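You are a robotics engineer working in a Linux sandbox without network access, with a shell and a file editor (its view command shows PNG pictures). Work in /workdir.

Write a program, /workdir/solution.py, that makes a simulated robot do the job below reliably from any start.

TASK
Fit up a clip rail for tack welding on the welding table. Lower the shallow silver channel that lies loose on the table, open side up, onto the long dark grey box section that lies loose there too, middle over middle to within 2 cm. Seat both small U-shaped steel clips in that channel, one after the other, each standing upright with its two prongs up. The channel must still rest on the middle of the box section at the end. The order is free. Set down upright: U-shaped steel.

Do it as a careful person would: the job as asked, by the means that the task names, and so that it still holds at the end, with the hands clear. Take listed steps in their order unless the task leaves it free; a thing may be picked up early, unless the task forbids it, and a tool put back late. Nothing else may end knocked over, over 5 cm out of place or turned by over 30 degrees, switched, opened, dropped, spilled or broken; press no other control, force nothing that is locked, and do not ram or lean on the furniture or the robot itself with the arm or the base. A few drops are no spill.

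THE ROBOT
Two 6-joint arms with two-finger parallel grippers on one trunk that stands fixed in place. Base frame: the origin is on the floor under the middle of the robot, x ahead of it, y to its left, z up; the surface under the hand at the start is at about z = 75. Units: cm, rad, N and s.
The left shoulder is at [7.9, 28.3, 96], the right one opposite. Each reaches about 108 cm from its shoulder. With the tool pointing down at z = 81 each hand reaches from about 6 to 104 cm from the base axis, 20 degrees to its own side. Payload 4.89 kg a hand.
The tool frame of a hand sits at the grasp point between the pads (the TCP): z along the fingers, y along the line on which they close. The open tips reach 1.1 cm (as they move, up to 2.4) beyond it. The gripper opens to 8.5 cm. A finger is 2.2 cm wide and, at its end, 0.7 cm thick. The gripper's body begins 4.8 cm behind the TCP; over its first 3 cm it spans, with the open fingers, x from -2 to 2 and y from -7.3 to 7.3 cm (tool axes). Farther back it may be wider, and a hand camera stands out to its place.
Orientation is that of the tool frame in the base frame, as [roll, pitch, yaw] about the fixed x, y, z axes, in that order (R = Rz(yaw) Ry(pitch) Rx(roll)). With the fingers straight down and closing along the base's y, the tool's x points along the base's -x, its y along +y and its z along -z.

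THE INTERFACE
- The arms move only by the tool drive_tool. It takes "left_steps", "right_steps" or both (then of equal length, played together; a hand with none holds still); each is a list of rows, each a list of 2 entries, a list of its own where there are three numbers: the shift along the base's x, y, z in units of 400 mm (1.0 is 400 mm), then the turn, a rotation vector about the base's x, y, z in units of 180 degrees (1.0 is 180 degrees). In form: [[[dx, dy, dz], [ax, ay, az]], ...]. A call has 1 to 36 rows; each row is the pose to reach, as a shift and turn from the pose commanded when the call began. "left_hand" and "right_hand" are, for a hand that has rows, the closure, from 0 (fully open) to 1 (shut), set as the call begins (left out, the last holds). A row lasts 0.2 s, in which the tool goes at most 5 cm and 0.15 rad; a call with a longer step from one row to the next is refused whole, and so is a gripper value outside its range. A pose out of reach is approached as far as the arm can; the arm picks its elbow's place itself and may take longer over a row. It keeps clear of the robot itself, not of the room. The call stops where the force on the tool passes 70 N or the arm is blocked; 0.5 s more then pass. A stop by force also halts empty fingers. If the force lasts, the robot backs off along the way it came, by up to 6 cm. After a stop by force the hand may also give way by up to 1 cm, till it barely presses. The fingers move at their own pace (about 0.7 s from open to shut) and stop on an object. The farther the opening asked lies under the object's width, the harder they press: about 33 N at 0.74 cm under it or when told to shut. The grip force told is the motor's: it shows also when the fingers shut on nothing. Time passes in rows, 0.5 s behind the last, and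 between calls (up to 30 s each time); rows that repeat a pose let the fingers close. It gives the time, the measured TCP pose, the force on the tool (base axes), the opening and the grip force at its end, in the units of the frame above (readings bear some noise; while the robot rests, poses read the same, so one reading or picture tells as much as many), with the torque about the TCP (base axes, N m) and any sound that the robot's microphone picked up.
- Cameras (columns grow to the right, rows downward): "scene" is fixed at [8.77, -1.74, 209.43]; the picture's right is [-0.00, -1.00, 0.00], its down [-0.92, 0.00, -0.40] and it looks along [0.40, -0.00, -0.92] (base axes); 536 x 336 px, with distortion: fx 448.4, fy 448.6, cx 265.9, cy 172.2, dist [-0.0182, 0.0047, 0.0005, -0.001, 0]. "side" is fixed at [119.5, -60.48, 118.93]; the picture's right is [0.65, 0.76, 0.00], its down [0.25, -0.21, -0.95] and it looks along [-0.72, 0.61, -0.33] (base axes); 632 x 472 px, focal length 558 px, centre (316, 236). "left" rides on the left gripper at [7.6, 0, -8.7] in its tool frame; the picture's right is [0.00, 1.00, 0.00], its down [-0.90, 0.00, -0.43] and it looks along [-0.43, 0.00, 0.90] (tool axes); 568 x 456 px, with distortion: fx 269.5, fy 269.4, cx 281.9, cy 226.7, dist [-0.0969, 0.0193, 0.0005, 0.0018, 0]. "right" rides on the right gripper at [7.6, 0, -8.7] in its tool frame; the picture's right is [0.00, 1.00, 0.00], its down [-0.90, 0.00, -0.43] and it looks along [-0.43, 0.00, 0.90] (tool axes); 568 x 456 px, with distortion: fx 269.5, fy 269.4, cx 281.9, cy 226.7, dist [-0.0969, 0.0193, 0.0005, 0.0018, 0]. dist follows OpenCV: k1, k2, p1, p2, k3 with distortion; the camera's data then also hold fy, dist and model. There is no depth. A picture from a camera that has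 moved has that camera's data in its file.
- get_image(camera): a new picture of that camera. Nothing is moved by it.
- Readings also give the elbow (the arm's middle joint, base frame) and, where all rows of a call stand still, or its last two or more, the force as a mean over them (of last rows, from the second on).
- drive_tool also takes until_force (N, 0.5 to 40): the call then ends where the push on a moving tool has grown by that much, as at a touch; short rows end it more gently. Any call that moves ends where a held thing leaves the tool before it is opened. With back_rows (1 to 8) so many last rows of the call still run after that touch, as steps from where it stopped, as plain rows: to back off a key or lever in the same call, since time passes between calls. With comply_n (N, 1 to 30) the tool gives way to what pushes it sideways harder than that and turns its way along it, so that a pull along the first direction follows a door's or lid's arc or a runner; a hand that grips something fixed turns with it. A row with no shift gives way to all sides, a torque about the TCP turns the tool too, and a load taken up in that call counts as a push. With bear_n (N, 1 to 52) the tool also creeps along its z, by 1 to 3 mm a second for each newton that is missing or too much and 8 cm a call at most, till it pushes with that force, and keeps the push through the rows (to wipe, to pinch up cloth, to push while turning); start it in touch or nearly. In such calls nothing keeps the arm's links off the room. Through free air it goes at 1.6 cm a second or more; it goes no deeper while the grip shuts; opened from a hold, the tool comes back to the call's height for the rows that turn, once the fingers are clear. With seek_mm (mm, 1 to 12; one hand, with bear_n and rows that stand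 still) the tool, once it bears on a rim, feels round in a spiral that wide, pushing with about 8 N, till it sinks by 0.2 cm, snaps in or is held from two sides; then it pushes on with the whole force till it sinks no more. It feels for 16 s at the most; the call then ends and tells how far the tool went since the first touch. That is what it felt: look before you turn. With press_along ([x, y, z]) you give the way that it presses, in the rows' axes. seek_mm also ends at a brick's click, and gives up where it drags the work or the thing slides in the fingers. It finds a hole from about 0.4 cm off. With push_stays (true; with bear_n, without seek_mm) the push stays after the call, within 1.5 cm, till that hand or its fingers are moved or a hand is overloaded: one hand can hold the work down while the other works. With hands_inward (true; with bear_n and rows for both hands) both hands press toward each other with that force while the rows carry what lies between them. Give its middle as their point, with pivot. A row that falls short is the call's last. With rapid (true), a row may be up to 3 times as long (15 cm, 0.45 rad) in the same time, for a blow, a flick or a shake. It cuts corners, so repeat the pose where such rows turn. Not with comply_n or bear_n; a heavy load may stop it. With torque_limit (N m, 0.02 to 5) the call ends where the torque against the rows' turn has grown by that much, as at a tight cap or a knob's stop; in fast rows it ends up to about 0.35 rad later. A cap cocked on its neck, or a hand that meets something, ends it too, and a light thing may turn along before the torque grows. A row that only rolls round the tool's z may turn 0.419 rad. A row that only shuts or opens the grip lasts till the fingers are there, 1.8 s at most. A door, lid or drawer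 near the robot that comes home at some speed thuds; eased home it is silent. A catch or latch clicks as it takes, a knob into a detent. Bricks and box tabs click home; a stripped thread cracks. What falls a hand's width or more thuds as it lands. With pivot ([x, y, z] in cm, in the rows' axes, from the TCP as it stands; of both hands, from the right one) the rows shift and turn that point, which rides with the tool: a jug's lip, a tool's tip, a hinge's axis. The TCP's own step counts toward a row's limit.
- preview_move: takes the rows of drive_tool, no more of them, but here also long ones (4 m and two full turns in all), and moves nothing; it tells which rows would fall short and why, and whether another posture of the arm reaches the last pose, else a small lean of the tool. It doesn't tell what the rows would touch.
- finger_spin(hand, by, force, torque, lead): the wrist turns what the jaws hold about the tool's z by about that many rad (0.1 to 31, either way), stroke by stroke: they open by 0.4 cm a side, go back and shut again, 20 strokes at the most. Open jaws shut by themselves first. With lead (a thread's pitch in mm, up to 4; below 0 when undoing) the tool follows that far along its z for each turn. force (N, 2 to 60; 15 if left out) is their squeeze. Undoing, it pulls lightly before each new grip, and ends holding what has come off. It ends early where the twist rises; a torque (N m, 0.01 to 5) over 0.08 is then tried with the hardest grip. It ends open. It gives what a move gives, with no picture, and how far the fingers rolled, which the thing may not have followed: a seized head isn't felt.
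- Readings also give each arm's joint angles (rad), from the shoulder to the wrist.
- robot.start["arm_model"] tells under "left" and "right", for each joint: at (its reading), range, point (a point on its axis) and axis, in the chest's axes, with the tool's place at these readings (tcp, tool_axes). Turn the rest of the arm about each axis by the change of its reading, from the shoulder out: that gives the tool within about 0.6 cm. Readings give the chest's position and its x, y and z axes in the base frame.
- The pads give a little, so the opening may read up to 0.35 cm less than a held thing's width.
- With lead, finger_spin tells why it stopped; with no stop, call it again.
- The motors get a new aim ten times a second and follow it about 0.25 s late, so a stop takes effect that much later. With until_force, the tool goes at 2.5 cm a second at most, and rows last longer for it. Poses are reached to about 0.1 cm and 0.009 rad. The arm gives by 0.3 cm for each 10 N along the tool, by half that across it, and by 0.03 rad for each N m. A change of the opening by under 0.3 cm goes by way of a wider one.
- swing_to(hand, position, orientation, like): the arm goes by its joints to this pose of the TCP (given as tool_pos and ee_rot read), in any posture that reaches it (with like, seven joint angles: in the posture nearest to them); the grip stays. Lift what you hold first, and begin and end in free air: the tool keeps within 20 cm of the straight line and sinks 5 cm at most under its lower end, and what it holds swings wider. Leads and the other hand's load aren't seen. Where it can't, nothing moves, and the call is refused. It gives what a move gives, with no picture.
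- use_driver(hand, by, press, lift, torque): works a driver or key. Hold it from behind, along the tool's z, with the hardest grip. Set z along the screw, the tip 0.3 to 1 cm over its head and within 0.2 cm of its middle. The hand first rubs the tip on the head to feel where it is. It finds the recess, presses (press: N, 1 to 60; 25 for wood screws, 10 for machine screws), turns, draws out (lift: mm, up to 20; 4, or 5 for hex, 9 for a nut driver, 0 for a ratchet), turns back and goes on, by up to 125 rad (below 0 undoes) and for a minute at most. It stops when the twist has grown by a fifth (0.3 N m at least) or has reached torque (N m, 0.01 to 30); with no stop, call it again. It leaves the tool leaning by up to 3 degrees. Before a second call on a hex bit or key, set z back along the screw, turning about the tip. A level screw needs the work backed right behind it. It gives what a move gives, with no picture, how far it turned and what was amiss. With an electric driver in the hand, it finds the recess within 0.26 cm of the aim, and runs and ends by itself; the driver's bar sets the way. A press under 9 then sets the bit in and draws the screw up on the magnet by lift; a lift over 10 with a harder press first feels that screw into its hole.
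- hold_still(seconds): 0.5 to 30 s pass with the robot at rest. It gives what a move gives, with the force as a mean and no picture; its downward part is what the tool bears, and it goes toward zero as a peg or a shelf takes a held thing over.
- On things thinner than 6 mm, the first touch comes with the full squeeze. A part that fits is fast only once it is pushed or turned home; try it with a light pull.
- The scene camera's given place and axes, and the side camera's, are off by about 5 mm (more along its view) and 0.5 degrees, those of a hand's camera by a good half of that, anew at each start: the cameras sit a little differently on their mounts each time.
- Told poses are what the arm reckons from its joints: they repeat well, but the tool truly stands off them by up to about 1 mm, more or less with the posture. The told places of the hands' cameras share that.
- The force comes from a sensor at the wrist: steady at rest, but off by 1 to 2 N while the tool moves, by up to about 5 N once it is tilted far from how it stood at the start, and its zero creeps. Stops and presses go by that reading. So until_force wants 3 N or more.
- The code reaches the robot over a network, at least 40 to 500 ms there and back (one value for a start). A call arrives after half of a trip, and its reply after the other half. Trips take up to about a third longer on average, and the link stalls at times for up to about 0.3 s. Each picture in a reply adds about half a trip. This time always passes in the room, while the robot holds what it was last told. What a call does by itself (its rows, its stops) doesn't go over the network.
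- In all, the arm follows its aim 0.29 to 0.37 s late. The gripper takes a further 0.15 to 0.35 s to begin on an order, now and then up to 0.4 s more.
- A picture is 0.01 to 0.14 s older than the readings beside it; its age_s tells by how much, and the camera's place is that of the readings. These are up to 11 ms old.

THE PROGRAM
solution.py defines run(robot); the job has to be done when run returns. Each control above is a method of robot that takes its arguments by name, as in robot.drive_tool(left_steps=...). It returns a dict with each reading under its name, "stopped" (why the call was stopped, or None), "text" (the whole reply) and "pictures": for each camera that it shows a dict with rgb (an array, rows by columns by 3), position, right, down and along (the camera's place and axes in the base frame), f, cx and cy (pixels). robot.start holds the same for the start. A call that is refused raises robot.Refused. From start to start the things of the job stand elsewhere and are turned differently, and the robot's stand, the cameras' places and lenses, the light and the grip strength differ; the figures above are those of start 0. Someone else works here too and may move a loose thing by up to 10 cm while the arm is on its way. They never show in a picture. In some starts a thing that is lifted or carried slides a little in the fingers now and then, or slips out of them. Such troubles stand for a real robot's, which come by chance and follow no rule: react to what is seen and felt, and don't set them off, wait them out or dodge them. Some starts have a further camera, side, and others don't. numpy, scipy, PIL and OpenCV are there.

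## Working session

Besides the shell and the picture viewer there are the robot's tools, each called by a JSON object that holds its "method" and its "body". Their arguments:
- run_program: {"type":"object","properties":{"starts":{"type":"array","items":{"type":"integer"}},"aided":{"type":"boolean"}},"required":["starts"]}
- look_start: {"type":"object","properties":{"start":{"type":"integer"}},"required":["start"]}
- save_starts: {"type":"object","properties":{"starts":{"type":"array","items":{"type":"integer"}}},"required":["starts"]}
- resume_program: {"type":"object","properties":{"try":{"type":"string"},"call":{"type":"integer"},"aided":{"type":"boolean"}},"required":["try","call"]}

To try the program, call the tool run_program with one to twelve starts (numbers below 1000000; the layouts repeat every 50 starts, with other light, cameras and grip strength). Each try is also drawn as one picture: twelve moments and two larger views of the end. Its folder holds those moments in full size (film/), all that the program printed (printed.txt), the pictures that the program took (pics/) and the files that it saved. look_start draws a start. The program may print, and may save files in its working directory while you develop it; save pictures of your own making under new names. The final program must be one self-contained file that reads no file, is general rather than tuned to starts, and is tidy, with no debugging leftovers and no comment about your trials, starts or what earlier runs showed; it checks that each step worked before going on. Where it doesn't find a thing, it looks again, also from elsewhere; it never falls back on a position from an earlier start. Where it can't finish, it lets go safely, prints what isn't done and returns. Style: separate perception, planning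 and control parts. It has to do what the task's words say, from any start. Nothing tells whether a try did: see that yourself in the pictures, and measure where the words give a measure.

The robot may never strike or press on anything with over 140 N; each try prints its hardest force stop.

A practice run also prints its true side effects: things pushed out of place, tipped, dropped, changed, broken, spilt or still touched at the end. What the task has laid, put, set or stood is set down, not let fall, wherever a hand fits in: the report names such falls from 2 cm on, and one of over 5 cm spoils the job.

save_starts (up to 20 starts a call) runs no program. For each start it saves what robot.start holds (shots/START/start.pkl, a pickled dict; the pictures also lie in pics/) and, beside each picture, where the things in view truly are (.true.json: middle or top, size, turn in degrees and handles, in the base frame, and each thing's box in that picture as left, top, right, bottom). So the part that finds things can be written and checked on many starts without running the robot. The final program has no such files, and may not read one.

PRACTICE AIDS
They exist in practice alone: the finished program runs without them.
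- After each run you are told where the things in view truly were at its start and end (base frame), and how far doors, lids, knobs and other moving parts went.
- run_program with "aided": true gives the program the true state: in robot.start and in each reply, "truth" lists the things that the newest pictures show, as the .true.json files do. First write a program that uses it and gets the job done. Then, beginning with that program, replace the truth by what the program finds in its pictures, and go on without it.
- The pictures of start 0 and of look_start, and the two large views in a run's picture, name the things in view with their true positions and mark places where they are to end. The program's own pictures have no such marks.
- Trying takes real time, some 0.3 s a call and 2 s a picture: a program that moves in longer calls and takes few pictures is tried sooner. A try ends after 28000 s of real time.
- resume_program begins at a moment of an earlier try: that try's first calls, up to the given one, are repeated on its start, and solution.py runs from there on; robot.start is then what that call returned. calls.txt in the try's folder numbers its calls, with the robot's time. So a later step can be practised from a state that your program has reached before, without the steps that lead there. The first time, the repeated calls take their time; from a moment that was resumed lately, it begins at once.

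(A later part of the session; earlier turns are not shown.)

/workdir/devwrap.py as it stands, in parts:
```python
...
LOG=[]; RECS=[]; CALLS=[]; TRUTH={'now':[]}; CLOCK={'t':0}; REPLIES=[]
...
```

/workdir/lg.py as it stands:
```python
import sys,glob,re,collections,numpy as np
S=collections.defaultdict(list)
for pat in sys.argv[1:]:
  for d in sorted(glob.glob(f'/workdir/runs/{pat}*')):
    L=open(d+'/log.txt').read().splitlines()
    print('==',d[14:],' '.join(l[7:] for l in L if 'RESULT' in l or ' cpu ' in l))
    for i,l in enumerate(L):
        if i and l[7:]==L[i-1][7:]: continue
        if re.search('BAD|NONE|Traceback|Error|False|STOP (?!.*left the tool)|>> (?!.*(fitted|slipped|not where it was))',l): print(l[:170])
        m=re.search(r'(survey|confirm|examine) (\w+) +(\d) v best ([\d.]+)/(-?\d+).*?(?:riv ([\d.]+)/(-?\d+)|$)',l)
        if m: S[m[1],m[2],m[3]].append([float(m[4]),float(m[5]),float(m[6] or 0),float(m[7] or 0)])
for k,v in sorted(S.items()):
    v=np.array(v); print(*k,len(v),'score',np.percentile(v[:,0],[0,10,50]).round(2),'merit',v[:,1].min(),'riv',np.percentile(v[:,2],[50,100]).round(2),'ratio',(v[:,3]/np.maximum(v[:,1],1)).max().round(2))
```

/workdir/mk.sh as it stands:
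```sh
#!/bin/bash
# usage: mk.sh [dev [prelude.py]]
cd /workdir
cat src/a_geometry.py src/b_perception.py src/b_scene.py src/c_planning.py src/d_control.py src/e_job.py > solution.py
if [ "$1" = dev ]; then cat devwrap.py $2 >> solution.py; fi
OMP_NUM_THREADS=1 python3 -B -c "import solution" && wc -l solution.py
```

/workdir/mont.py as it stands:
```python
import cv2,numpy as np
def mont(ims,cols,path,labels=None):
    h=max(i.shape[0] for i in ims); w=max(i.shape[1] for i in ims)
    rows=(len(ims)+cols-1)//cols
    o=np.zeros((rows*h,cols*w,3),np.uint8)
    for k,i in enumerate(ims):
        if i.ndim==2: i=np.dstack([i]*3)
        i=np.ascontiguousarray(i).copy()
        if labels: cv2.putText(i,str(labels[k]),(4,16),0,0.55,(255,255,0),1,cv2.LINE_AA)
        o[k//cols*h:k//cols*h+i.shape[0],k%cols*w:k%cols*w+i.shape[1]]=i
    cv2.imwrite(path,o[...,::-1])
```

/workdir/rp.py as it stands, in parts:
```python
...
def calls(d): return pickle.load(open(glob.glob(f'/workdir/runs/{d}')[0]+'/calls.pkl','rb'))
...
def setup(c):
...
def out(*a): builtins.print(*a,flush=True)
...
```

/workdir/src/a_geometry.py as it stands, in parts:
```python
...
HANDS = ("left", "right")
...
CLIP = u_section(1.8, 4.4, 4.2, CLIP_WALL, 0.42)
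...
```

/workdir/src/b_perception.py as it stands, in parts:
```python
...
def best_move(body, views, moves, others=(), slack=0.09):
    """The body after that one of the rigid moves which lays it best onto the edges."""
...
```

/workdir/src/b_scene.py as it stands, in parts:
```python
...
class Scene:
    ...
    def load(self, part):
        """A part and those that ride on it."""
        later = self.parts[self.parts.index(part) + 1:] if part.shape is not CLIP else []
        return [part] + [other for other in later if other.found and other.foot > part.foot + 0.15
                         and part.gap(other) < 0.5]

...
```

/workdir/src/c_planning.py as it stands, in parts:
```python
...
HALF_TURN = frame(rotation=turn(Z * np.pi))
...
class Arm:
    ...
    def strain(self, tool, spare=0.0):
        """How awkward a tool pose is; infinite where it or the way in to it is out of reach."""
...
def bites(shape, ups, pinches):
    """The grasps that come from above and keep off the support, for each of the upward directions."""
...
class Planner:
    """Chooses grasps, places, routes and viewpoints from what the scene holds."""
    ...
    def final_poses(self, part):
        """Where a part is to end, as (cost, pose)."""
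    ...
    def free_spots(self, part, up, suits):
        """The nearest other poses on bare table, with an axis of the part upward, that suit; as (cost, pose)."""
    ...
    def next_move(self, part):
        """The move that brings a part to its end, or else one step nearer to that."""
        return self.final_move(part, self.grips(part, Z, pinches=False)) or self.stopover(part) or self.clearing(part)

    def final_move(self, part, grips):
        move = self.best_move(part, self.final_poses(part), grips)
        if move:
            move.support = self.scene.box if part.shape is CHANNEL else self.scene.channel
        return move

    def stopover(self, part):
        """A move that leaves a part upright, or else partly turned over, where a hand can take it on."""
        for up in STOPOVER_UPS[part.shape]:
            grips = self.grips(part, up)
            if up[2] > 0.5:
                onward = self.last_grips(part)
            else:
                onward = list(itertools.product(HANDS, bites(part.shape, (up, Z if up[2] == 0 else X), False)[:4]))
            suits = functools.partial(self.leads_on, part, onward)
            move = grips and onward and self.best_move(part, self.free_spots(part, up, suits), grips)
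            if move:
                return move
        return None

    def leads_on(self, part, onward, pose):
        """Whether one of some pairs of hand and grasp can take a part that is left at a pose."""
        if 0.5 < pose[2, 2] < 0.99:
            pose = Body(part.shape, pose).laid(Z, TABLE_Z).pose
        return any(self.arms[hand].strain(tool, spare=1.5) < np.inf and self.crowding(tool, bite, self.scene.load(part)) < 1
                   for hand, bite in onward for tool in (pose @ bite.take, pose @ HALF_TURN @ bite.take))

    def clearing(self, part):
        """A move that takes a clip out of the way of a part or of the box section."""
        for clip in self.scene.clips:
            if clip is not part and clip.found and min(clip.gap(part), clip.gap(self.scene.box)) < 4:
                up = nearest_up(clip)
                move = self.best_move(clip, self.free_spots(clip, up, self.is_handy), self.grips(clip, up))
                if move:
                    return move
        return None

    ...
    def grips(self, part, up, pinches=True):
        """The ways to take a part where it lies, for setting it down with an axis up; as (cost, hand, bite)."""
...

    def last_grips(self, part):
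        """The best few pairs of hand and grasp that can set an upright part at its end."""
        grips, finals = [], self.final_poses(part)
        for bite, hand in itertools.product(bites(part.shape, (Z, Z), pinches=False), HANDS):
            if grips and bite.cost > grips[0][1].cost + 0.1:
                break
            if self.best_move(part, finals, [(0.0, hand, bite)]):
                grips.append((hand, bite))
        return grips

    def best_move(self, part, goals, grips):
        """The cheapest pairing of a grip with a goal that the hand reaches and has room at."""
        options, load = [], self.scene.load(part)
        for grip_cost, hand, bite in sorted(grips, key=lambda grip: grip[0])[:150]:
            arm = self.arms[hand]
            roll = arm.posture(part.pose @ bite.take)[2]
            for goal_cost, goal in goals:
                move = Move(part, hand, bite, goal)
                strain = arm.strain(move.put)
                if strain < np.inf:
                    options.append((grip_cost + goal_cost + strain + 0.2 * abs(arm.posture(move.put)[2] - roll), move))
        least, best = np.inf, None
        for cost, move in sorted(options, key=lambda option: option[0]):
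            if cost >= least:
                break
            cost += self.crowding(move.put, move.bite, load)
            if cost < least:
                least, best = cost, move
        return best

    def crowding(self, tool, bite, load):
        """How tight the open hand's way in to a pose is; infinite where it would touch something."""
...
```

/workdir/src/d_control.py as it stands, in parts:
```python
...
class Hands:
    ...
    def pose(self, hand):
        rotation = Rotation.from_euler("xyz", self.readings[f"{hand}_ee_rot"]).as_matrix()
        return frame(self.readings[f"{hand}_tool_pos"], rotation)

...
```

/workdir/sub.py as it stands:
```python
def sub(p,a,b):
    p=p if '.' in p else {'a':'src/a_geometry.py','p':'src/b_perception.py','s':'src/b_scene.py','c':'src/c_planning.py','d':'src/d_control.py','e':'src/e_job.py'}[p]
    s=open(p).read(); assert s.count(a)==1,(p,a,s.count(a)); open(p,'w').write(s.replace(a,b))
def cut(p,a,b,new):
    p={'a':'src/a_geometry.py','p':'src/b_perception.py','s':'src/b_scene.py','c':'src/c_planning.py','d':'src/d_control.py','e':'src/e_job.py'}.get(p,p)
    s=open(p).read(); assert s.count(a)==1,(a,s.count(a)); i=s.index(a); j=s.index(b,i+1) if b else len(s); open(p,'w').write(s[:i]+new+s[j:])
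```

{"method": "run_program", "body": {"starts": [29,53,60,71], "aided": true}}

```text
start 29: the program ran to its end; ended at 441 s after 222 calls; force stops 0; side effects: none; picture: runs/019_start29/film.png
truly, at the start (base frame, cm): 240 mm steel channel middle [72.7, 9.6, 75.8], turned -90.0 degrees; 300 mm box section offcut middle [83.6, 0.4, 77.0], turned 73.0 degrees; u-shaped spacer middle [46.8, -13.0, 77.1], turned -138.0 degrees; u-shaped spacer middle [50.6, 1.7, 77.1], turned 128.0 degrees; tube handle middle [78.3, -48.6, 76.4], turned -148.0 degrees
truly, at the end (base frame, cm): 240 mm steel channel middle [83.7, 0.3, 79.8], turned -107.0 degrees; 300 mm box section offcut middle [83.7, 0.3, 77.0], turned 73.0 degrees; u-shaped spacer middle [82.3, -4.0, 81.4], turned 163.0 degrees; u-shaped spacer middle [85.1, 4.4, 81.4], turned 163.0 degrees; locking pliers middle [92.0, 25.7, 75.8], turned 167.0 degrees; locking pliers lever middle [94.0, 25.9, 75.8], turned to 0.0 degrees (shut 0.0, open 30.0); locking pliers middle [115.1, 12.6, 75.8], turned -153.0 degrees; locking pliers lever middle [116.5, 14.1, 75.8], turned to 0.0 degrees (shut 0.0, open 30.0)
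truly, parts that move: locking pliers lever turns from 0 (shut) to 30 (open) degrees: 0 at the start, 0 to 0 on the way, 0 at the end; locking pliers lever turns from 0 (shut) to 30 (open) degrees: 0 at the start, 0 to 0 on the way, 0 at the end; locking pliers lever turns from 0 (shut) to 30 (open) degrees: 0 at the start, 0 to 0 on the way, 0 at the end; locking pliers lever turns from 0 (shut) to 30 (open) degrees: 0 at the start, 0 to 0 on the way, 0 at the end; tube tote handle turns from 0 (shut) to 95 (open) degrees: 0 at the start, 0 to 0 on the way, 0 at the end

start 53: the program ran to its end; ended at 367 s after 183 calls; force stops 0; side effects: none; picture: runs/019_start53/film.png
truly, at the start (base frame, cm): 240 mm steel channel middle [99.5, -26.3, 75.8], turned -90.0 degrees; 300 mm box section offcut middle [72.3, -19.4, 77.0], turned 142.0 degrees; u-shaped spacer middle [49.4, 4.7, 77.1], turned -123.0 degrees; u-shaped spacer middle [50.8, -16.9, 77.1], turned 157.0 degrees; locking pliers middle [91.9, 25.7, 75.8], turned 167.0 degrees; tube handle middle [78.4, -48.5, 76.4], turned -148.0 degrees; locking pliers lever middle [94.0, 26.0, 75.8], turned to 0.0 degrees (shut 0.0, open 30.0)
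truly, at the end (base frame, cm): 240 mm steel channel middle [72.4, -19.3, 79.8], turned -38.0 degrees; 300 mm box section offcut middle [72.3, -19.4, 77.0], turned 142.0 degrees; u-shaped spacer middle [68.9, -16.7, 81.4], turned -128.0 degrees; u-shaped spacer middle [76.0, -22.0, 81.4], turned 52.0 degrees; locking pliers middle [91.9, 25.7, 75.8], turned 167.0 degrees; tube handle middle [78.4, -48.5, 76.4], turned -148.0 degrees; locking pliers lever middle [94.0, 26.0, 75.8], turned to 0.0 degrees (shut 0.0, open 30.0)
truly, parts that move: locking pliers lever turns from 0 (shut) to 30 (open) degrees: 0 at the start, 0 to 0 on the way, 0 at the end; locking pliers lever turns from 0 (shut) to 30 (open) degrees: 0 at the start, 0 to 0 on the way, 0 at the end; locking pliers lever turns from 0 (shut) to 30 (open) degrees: 0 at the start, 0 to 0 on the way, 0 at the end; locking pliers lever turns from 0 (shut) to 30 (open) degrees: 0 at the start, 0 to 0 on the way, 0 at the end; tube tote handle turns from 0 (shut) to 95 (open) degrees: 0 at the start, 0 to 0 on the way, 0 at the end; locking pliers lever turns from 0 (shut) to 30 (open) degrees: 0 at the start, 0 to 0 on the way, 0 at the end

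start 60: the program ran to its end; ended at 366 s after 160 calls; force stops 0; side effects: none; picture: runs/019_start60/film.png
truly, at the start (base frame, cm): 240 mm steel channel middle [76.7, -11.8, 75.8], turned -90.0 degrees; 300 mm box section offcut middle [63.1, -10.7, 77.0], turned 98.0 degrees; u-shaped spacer middle [55.2, 10.5, 77.1], turned -101.0 degrees; u-shaped spacer middle [55.3, 3.8, 77.1], turned 4.0 degrees; tube handle middle [78.3, -43.6, 76.4], turned -148.0 degrees; locking pliers middle [92.0, 30.7, 75.8], turned 167.0 degrees; locking pliers lever middle [94.0, 30.9, 75.8], turned to 0.0 degrees (shut 0.0, open 30.0)
truly, at the end (base frame, cm): 240 mm steel channel middle [63.2, -10.9, 79.8], turned -82.0 degrees; 300 mm box section offcut middle [63.1, -10.7, 77.0], turned 98.0 degrees; u-shaped spacer middle [62.7, -6.2, 81.4], turned -172.0 degrees; u-shaped spacer middle [63.9, -15.4, 81.4], turned 8.0 degrees; locking pliers middle [92.0, 30.7, 75.8], turned 167.0 degrees; locking pliers lever middle [94.0, 30.9, 75.8], turned to 0.0 degrees (shut 0.0, open 30.0); tube handle middle [78.3, -43.6, 76.4], turned -148.0 degrees
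truly, parts that move: locking pliers lever turns from 0 (shut) to 30 (open) degrees: 0 at the start, 0 to 0 on the way, 0 at the end; locking pliers lever turns from 0 (shut) to 30 (open) degrees: 0 at the start, 0 to 0 on the way, 0 at the end; locking pliers lever turns from 0 (shut) to 30 (open) degrees: 0 at the start, 0 to 0 on the way, 0 at the end; tube tote handle turns from 0 (shut) to 95 (open) degrees: 0 at the start, 0 to 0 on the way, 0 at the end

start 71: the program ran to its end; ended at 403 s after 174 calls; force stops 0; side effects: none; picture: runs/019_start71/film.png
truly, at the start (base frame, cm): 240 mm steel channel middle [77.2, -9.7, 75.8], turned -90.0 degrees; 300 mm box section offcut middle [53.4, 1.1, 77.0], turned 16.0 degrees; u-shaped spacer middle [46.1, 34.6, 77.1], turned 64.0 degrees; u-shaped spacer middle [43.4, -28.7, 77.1], turned 152.0 degrees; tube handle middle [73.3, -43.6, 76.4], turned -148.0 degrees; locking pliers middle [87.0, 30.7, 75.8], turned 167.0 degrees; locking pliers lever middle [89.0, 30.9, 75.8], turned to 0.0 degrees (shut 0.0, open 30.0)
truly, at the end (base frame, cm): 240 mm steel channel middle [53.2, 1.0, 79.8], turned -164.0 degrees; 300 mm box section offcut middle [53.4, 1.1, 77.0], turned 16.0 degrees; u-shaped spacer middle [57.6, 2.3, 81.4], turned -74.0 degrees; u-shaped spacer middle [49.0, 0.1, 81.4], turned 106.0 degrees; tube handle middle [73.3, -43.6, 76.4], turned -148.0 degrees
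truly, parts that move: locking pliers lever turns from 0 (shut) to 30 (open) degrees: 0 at the start, 0 to 0 on the way, 0 at the end; locking pliers lever turns from 0 (shut) to 30 (open) degrees: 0 at the start, 0 to 0 on the way, 0 at the end; locking pliers lever turns from 0 (shut) to 30 (open) degrees: 0 at the start, 0 to 0 on the way, 0 at the end
```

```bash
cd /workdir && export OMP_NUM_THREADS=1 && python3 lg.py 019 | grep -v score; grep -h "DROP\|MOVE" runs/019_start29/log.txt | cut -c1-190; ./mk.sh dev
```

```text
== 019_start29 RESULT OK [0.  0.  2.8] [ 4.5 -0.1  1.6] 0 [-4.3  0.1  1.6] 0 cpu 83 rss 483
== 019_start53 RESULT OK [-0.  -0.1  2.8] [-4.4 -0.1  1.6] 0 [4.5 0.1 1.6] 0 cpu 83 rss 484
 249.1   19 confirm clip 1 v best 0.34/74 c0.38 exp riv 0.13/-9 err [-0.63  0.04  0.42] yaw -1 tilt 113/113 BAD
 251.1   20 confirm clip 1 v best 0.22/43 c0.37 (exp 0.19/24 c0.35) riv 0.12/-17 err [-0.96  0.15  0.31] yaw -3 tilt 113/113 BAD
== 019_start60 RESULT OK [-0.2 -0.1  2.8] [-4.7  0.2  1.6] 0 [4.6 0.1 1.6] 0 cpu 91 rss 483
 214.4   19 examine clip 3 v NONE (exp 0.00/-245 c0.02) riv 0.19/48 err [2.35 0.12 7.87] yaw -6 tilt 0/65 BAD
== 019_start71 RESULT OK [-0.2 -0.   2.8] [-4.6 -0.   1.6] 0 [ 4.3 -0.3  1.6] 0 cpu 69 rss 461
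   6.3 MOVE channel left final w 4.0 cost 0.0 from [72.6  9.6 75.8] to [83.6  0.4 79.8] up [0. 0. 1.] ang [  0.  -0. -90.] [   0.   -0. -107.] 0.1s
  52.9 MOVE clip left final w 4.4 cost 0.0 from [50.5  1.7 77.1] to [84.8  4.8 81.4] up [ 0. -0.  1.] ang [  0.  -0. -51.] [ -0.  -0. -17.] 0.3s
  97.0 MOVE clip right final w 4.4 cost 0.0 from [ 46.8 -13.   77.1] to [82.1 -3.8 81.4] up [-0.  0.  1.] ang [ 0. -0. 42.] [ -0.  -0. -17.] 0.1s
 129.5 DROP d 2.6 yaw -0.22 [([79.7, -2.1, 77.1], 162.0, 0), ([84.7, 4.5, 81.4], 163.0, 0)]
 143.2 MOVE clip left final w 4.4 cost 3.3 from [79.7 -2.1 77.1] to [82.1 -3.8 81.4] up [-0.  0.  1.] ang [-14. -43. -18.] [-13. -43. -17.] 0.7s
 176.7 DROP d -1.0 yaw 0.78 [([82.9, -3.1, 82.7], -158.0, 0), ([85.1, 4.4, 81.4], 163.0, 0)]
 193.8 MOVE clip right final w 4.4 cost 0.0 from [82.9 -3.1 82.7] to [82.1 -3.8 81.4] up [-0.  0.  1.] ang [-0.  0. 23.] [  0.   0. -17.] 0.8s
 226.5 DROP d 0.9 yaw 0.09 [([83.1, -3.9, 81.1], 166.0, 60), ([85.1, 4.4, 81.4], 163.0, 0)]
 255.8 MOVE clip right spot w 4.4 cost 0.4 from [83.1 -3.9 81.1] to [72.  -4.  75.9] up [-1.  0. -0.] ang [  0.  -0. -14.] [  5.  22. -14.] 0.7s
 308.9 MOVE clip left spot w 4.4 cost 0.0 from [72.  -4.  75.9] to [70.   0.  75.9] up [-1.  0. -0.] ang [ -0.  -0. -14.] [ -0.  -0. -14.] 1.0s
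 335.2 MOVE clip left spot w 4.4 cost 0.0 from [70.  -0.  75.9] to [70.   4.  75.9] up [-1.  0. -0.] ang [ -0.  -0. -14.] [ -0.  -0. -14.] 1.1s
 357.0 MOVE clip left spot w 4.4 cost 0.0 from [70.   4.  75.9] to [70.   0.  75.9] up [-1.  0. -0.] ang [ -0.  -0. -14.] [ -0.  -0. -14.] 1.1s
 377.4 MOVE clip left spot w 4.4 cost 0.0 from [70.   0.  75.9] to [66.   0.  75.9] up [-1.  0. -0.] ang [ -0.  -0. -14.] [ -0.  -0. -14.] 1.1s
 397.6 MOVE clip right final w 4.4 cost 1.6 from [66.   0.  75.9] to [82.3 -3.9 81.4] up [-0.  0.  1.] ang [ 11.  44. -14.] [-13. -43. -17.] 0.1s
1608 solution.py
```

```bash
cd /workdir && export OMP_NUM_THREADS=1 && cat rp.py; grep -n "" runs/019_start29/log.txt | sed -n '/255.8/,/397.6/p' | cut -c1-150 | head -30
```

```text
"""offline replay of recorded perception calls"""
import sys,glob,os,types
from mont import mont
exec(''.join(open('/workdir/src/'+f+'.py').read() for f in 'a_geometry b_perception b_scene c_planning d_control e_job'.split())+open('/workdir/devwrap.py').read())
np.set_printoptions(suppress=True,linewidth=200)
LAST={}
spy(Search,'conclude',lambda a,r,t: LAST.update(s=a[0]))
def calls(d): return pickle.load(open(glob.glob(f'/workdir/runs/{d}')[0]+'/calls.pkl','rb'))
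_VC={}
def setup(c):
    sc=Scene(); sc.clutter=c['clutter']
    for p,(pose,f) in zip(sc.parts,c['state']): p.pose,p.found=pose,f
    V=[]
    for pic,cam,masks in c['views']:
        v=View(pic); v.camera=cam
        for sl,pose in masks: v=v.behind(Body(types.SimpleNamespace(slabs=sl),pose))
        V.append(v)
    TRUTH['now']=c['truth']; CLOCK['t']=c['t']
    return sc,V
def redo(c):
    sc,V=setup(c); LOG.clear(); CALLS.clear()
    if c['name']=='survey': sc.survey(V)
    else: getattr(sc,c['name'])(sc.parts[c['part']],V,*(c['rest'] if c['name']=='examine' else ()))
    return sc,V
def draw(v,im,b,col,sc=1,off=(0,0),others=()):
    for p in v.pixels(v.edges_of(b,others)[0]):
        q=(p+0.5-off)*sc-0.5
        if abs(q).max()<5000: cv2.circle(im,tuple(np.rint(q*16).astype(int)),12 if sc>1 else 6,col,-1,cv2.LINE_AA,4)
def tile(v,part,others,half=None,size=340,edges=False):
    im=(v.rgb*(0.6+0.4*v.clear[...,None])).astype(np.uint8) if not edges else np.dstack([(v.strength*255*(0.3+0.7*v.clear)).astype(np.uint8)]*3)
    if half is None:
        im=np.ascontiguousarray(im); draw(v,im,part,(255,0,0),1,(0,0),others); return im
    c=v.pixels(part.centre); r=int(half*v.scale(part.centre)); o=np.rint(c-r).astype(int); k=size/(2*r)
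    im=cv2.resize(cv2.warpAffine(im,np.array([[1,0,-o[0]],[0,1,-o[1]]],float),(2*r,2*r)),(size,size),interpolation=cv2.INTER_CUBIC)
    if edges or half>6: draw(v,im,part,(255,0,0),k,o,others)
    return im
def out(*a): builtins.print(*a,flush=True)
if __name__=='__main__':
    ims=[]; half=float(os.environ['HALF']) if 'HALF' in os.environ else None
    for a in sys.argv[1:]:
        d,i=a.split(':'); c=calls(d)[int(i)]; sc,V=redo(c); out(*LOG); s=LAST['s']
        ims+=[tile(v,s.part,s.others,half) for v in s.views]
        if half: ims+=[tile(v,s.part,s.others,half,edges=True) for v in s.views]
    mont(ims,int(os.environ.get('COLS',3 if half else 2)),'/workdir/v/rp.png')
44: 255.8   22 examine clip 4 v best 0.35/361 c0.46 exp riv 0.31/287 err [ 0.03 -0.04  0.03] yaw 1 tilt 67/60
45: 255.8 MOVE clip right spot w 4.4 cost 0.4 from [83.1 -3.9 81.1] to [72.  -4.  75.9] up [-1.  0. -0.] ang [  0.  -0. -14.] [  5.  22. -14.] 0.7s
46: 273.6   23 confirm clip 1 v best 0.39/114 c0.51 exp riv 0.25/44 err [-0.04 -0.03 -0.13] yaw 0 tilt 67/60
47: 275.8   24 confirm clip 1 v best 0.26/93 c0.49 exp riv 0.17/12 err [-0.1   0.   -0.29] yaw -1 tilt 67/60
48: 281.5   picked 4.4 41.7
49: 293.8   set_down True dz 0.30 err [-0.    0.03 -0.32] yaw -59 tilt 90/90
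50: 308.9   25 examine box  3 v best 0.50/661 c0.50 exp riv 0.38/409 err [0.08 0.15 0.  ] yaw 0 tilt 0/0
51: 308.9   26 examine chan 3 v best 0.35/1018 c0.53 exp riv 0.43/810 err [0.06 0.14 0.  ] yaw 0 tilt 0/0
52: 308.9   27 examine clip 3 v best 0.34/250 c0.40 exp riv 0.21/57 err [ 0.02 -0.02 -0.  ] yaw 0 tilt 0/0
53: 308.9 MOVE clip left spot w 4.4 cost 0.0 from [72.  -4.  75.9] to [70.   0.  75.9] up [-1.  0. -0.] ang [ -0.  -0. -14.] [ -0.  -0. -14.] 1.0s
54: 318.0   28 confirm clip 1 v best 0.36/103 c0.44 exp riv 0.19/17 err [-0.    0.06 -0.16] yaw -59 tilt 90/90
55: 320.1   29 confirm clip 1 v best 0.23/54 c0.45 exp riv 0.08/-49 err [0.   0.11 0.06] yaw -58 tilt 90/90
56: 325.3   picked 4.4 41.9
57: 333.6   set_down True dz 0.02 err [ 0.    0.1  -0.02] yaw -58 tilt 90/90
58: 335.2 MOVE clip left spot w 4.4 cost 0.0 from [70.  -0.  75.9] to [70.   4.  75.9] up [-1.  0. -0.] ang [ -0.  -0. -14.] [ -0.  -0. -14.] 1.1s
59: 339.7   30 confirm clip 1 v best 0.34/91 c0.44 exp riv 0.12/-13 err [ 0.    0.07 -0.05] yaw -59 tilt 90/90
60: 341.8   31 confirm clip 1 v best 0.22/49 c0.42 exp riv 0.11/-36 err [0.   0.14 0.08] yaw -58 tilt 90/90
61: 347.2   picked 4.4 41.9
62: 355.5   set_down True dz -0.04 err [-0.    0.1  -0.02] yaw -58 tilt 90/90
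63: 357.0 MOVE clip left spot w 4.4 cost 0.0 from [70.   4.  75.9] to [70.   0.  75.9] up [-1.  0. -0.] ang [ -0.  -0. -14.] [ -0.  -0. -14.] 1.1s
64: 360.2   32 confirm clip 1 v best 0.31/76 c0.42 exp riv 0.13/-8 err [-0.    0.03 -0.05] yaw -59 tilt 90/90
65: 362.3   33 confirm clip 1 v best 0.24/66 c0.43 exp riv 0.13/-16 err [-0.    0.12 -0.04] yaw -58 tilt 90/90
66: 367.7   picked 4.4 41.5
67: 375.9   set_down True dz -0.01 err [-0.    0.1  -0.02] yaw -58 tilt 90/90
68: 377.4 MOVE clip left spot w 4.4 cost 0.0 from [70.   0.  75.9] to [66.   0.  75.9] up [-1.  0. -0.] ang [ -0.  -0. -14.] [ -0.  -0. -14.] 1.1s
69: 380.5   34 confirm clip 1 v best 0.35/99 c0.45 exp riv 0.14/-6 err [-0.    0.02 -0.11] yaw -58 tilt 90/90
70: 382.6   35 confirm clip 1 v best 0.26/79 c0.41 exp riv 0.09/-35 err [-0.    0.07  0.01] yaw -58 tilt 90/90
71: 388.0   picked 4.4 41.6
72: 396.1   set_down True dz -0.02 err [0.   0.12 0.07] yaw -58 tilt 90/90
73: 397.6 MOVE clip right final w 4.4 cost 1.6 from [66.   0.  75.9] to [82.3 -3.9 81.4] up [-0.  0.  1.] ang [ 11.  44. -14.] [-13. -43. -17.] 0.1s
```

```bash
cd /workdir && export OMP_NUM_THREADS=1 && ls shots | head -50 | tr '\n' ' '; cat > v/dbg.py <<'E'
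import sys; sys.path.insert(0,'/workdir')
from rp import *
c=calls('019_start29')[30]; sc,V=setup(c)
start=pickle.load(open('/workdir/shots/1/start.pkl','rb'))
P=Planner(start,sc); part=sc.parts[c['part']]
out(part.pose.round(2))
for b in bites(CLIP,(part.pose[2,:3],Z),False)[:6]:
    for nm,tool in (('',part.pose@b.take),('half',part.pose@HALF_TURN@b.take)):
        out(nm,round(b.cost,2),b.width,[round(a.strain(tool),2) for a in P.arms.values()],[round(a.strain(tool,1.5),2) for a in P.arms.values()],P.crowding(tool,b,[part]),tool[:3,2].round(2))
g=P.grips(part,Z); out(len(g),len(P.last_grips(part)))
out([ (round(b.cost,2),b.width,(part.pose@b.take)[:3,2].round(2)) for b in bites(CLIP,(-X,Z),False)[:4]])
E
python3 v/dbg.py
```

```text
0 1 10 11 12 13 14 15 16 17 18 19 2 20 21 22 23 24 25 26 27 28 29 3 30 31 32 33 34 35 4 5 6 7 8 9 [[ 0.    0.24  0.97 70.  ]
 [-0.    0.97 -0.24 -0.  ]
 [-1.    0.   -0.   75.9 ]
 [ 0.    0.    0.    1.  ]]
 1.57 4.4 [inf, inf] [inf, inf] 0.28776628511995245 [-0.69  0.17 -0.71]
half 1.57 4.4 [inf, inf] [inf, inf] inf [-0.69  0.17  0.71]
 1.57 4.4 [inf, inf] [inf, inf] inf [-0.69  0.17 -0.71]
half 1.57 4.4 [inf, inf] [inf, inf] inf [-0.69  0.17  0.71]
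 1.57 4.4 [np.float64(0.36), np.float64(0.12)] [inf, np.float64(0.29)] 0.0 [-0.49  0.12 -0.87]
half 1.57 4.4 [inf, inf] [inf, inf] inf [-0.49  0.12  0.87]
 1.57 4.4 [inf, np.float64(0.66)] [inf, np.float64(0.83)] inf [-0.49  0.12 -0.87]
half 1.57 4.4 [inf, inf] [inf, inf] inf [-0.49  0.12  0.87]
 2.47 4.4 [inf, inf] [inf, inf] 0.28776628511995245 [-0.69  0.17 -0.71]
half 2.47 4.4 [inf, inf] [inf, inf] inf [-0.69  0.17  0.71]
 2.47 4.4 [inf, inf] [inf, inf] inf [-0.69  0.17 -0.71]
half 2.47 4.4 [inf, inf] [inf, inf] inf [-0.69  0.17  0.71]
6 4
[(np.float64(1.57), np.float64(4.4), array([-0.49,  0.12, -0.87])), (np.float64(1.57), np.float64(4.4), array([-0.69,  0.17, -0.71])), (np.float64(1.57), np.float64(4.4), array([-0.49,  0.12, -0.87])), (np.float64(1.57), np.float64(4.4), array([-0.69,  0.17, -0.71]))]
```

```bash
cd /workdir && export OMP_NUM_THREADS=1 && python3 - <<'E'
from sub import *
cut('c',"            if up[2] > 0.5:\n                onward","            if move:\n                return move\n        return None\n\n    def leads_on","""            onward = grips and self.onward_grips(part, up)
            suits = functools.partial(self.leads_on, part, onward)
            move = onward and self.best_move(part, self.free_spots(part, up, suits), grips)
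""")
cut('c',"        return any(self.arms[hand].strain(tool, spare=1.5)","    def clearing","""        return any(self.arms[hand].strain(pose @ bite.take, spare=1.5) < np.inf
                   and self.crowding(pose @ bite.take, bite, self.scene.load(part)) < 1 for hand, bite in onward)

""")
cut('c',"    def last_grips(self, part):","    def best_move(self, part, goals",'''    def onward_grips(self, part, up):
        """The best few pairs of hand and grasp that take a part from a stopover to its end, or turn it further."""
        grips, next_up = [], X if up[2] < 0 else Z
        goals = self.final_poses(part) if up[2] > 0 else self.free_spots(part, next_up, self.is_handy)
        for bite, hand in itertools.product(bites(part.shape, (Z if up[2] > 0 else up, next_up), False), HANDS):
            if grips and bite.cost > grips[0][1].cost + 0.1:
                break
            if self.best_move(part, goals, [(0.0, hand, bite)]):
                grips.append((hand, bite))
        return grips

''')
E
cat > v/dbg.py <<'E'
import sys; sys.path.insert(0,'/workdir')
from rp import *
start=pickle.load(open('/workdir/shots/29/start.pkl','rb'))
for i in (23,28,30):
    c=calls('019_start29')[i]; sc,V=setup(c)
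    P=Planner(start,sc); part=sc.parts[c['part']]
    for k in range(6):
        m=P.next_move(part)
        if not m: break
        m.part.pose=m.goal
        if m.support: break
    out(*LOG); LOG.clear(); out()
E
sed -i 's/def out(\*a): builtins.print(\*a,flush=True)/def out(*a): builtins.print(*a,flush=True,sep="\\n" if len(a)>1 and all(isinstance(x,str) and len(x)>30 for x in a) else " ")/' rp.py; python3 v/dbg.py
```

```text
 273.6 MOVE clip right spot w 4.4 cost 0.4 from [83.1 -3.9 81.1] to [70.  -2.  75.9] up [-1.  0. -0.] ang [  0.  -0. -14.] [-12.  19.  31.] 1.3s
 273.6 MOVE clip left final w 4.4 cost 1.6 from [70.  -2.  75.9] to [82.1 -3.8 81.4] up [-0.  0.  1.] ang [-23.  38.  31.] [-13. -43. -17.] 0.1s

 318.0 MOVE clip left spot w 4.4 cost 0.0 from [72.  -4.  75.9] to [68.  -4.  75.9] up [-1.  0. -0.] ang [ -0.  -0. -14.] [ -0.  -0. -14.] 1.2s
 318.0 MOVE clip right final w 4.4 cost 1.6 from [68.  -4.  75.9] to [82.3 -3.9 81.4] up [-0.  0.  1.] ang [ 11.  44. -14.] [-13. -43. -17.] 0.1s

 339.7 MOVE clip left spot w 4.4 cost 0.0 from [70.  -0.  75.9] to [66.   0.  75.9] up [-1.  0. -0.] ang [ -0.  -0. -14.] [ -0.  -0. -14.] 1.4s
 339.7 MOVE clip right final w 4.4 cost 1.6 from [66.   0.  75.9] to [82.3 -3.9 81.4] up [-0.  0.  1.] ang [ 11.  44. -14.] [-13. -43. -17.] 0.1s
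```

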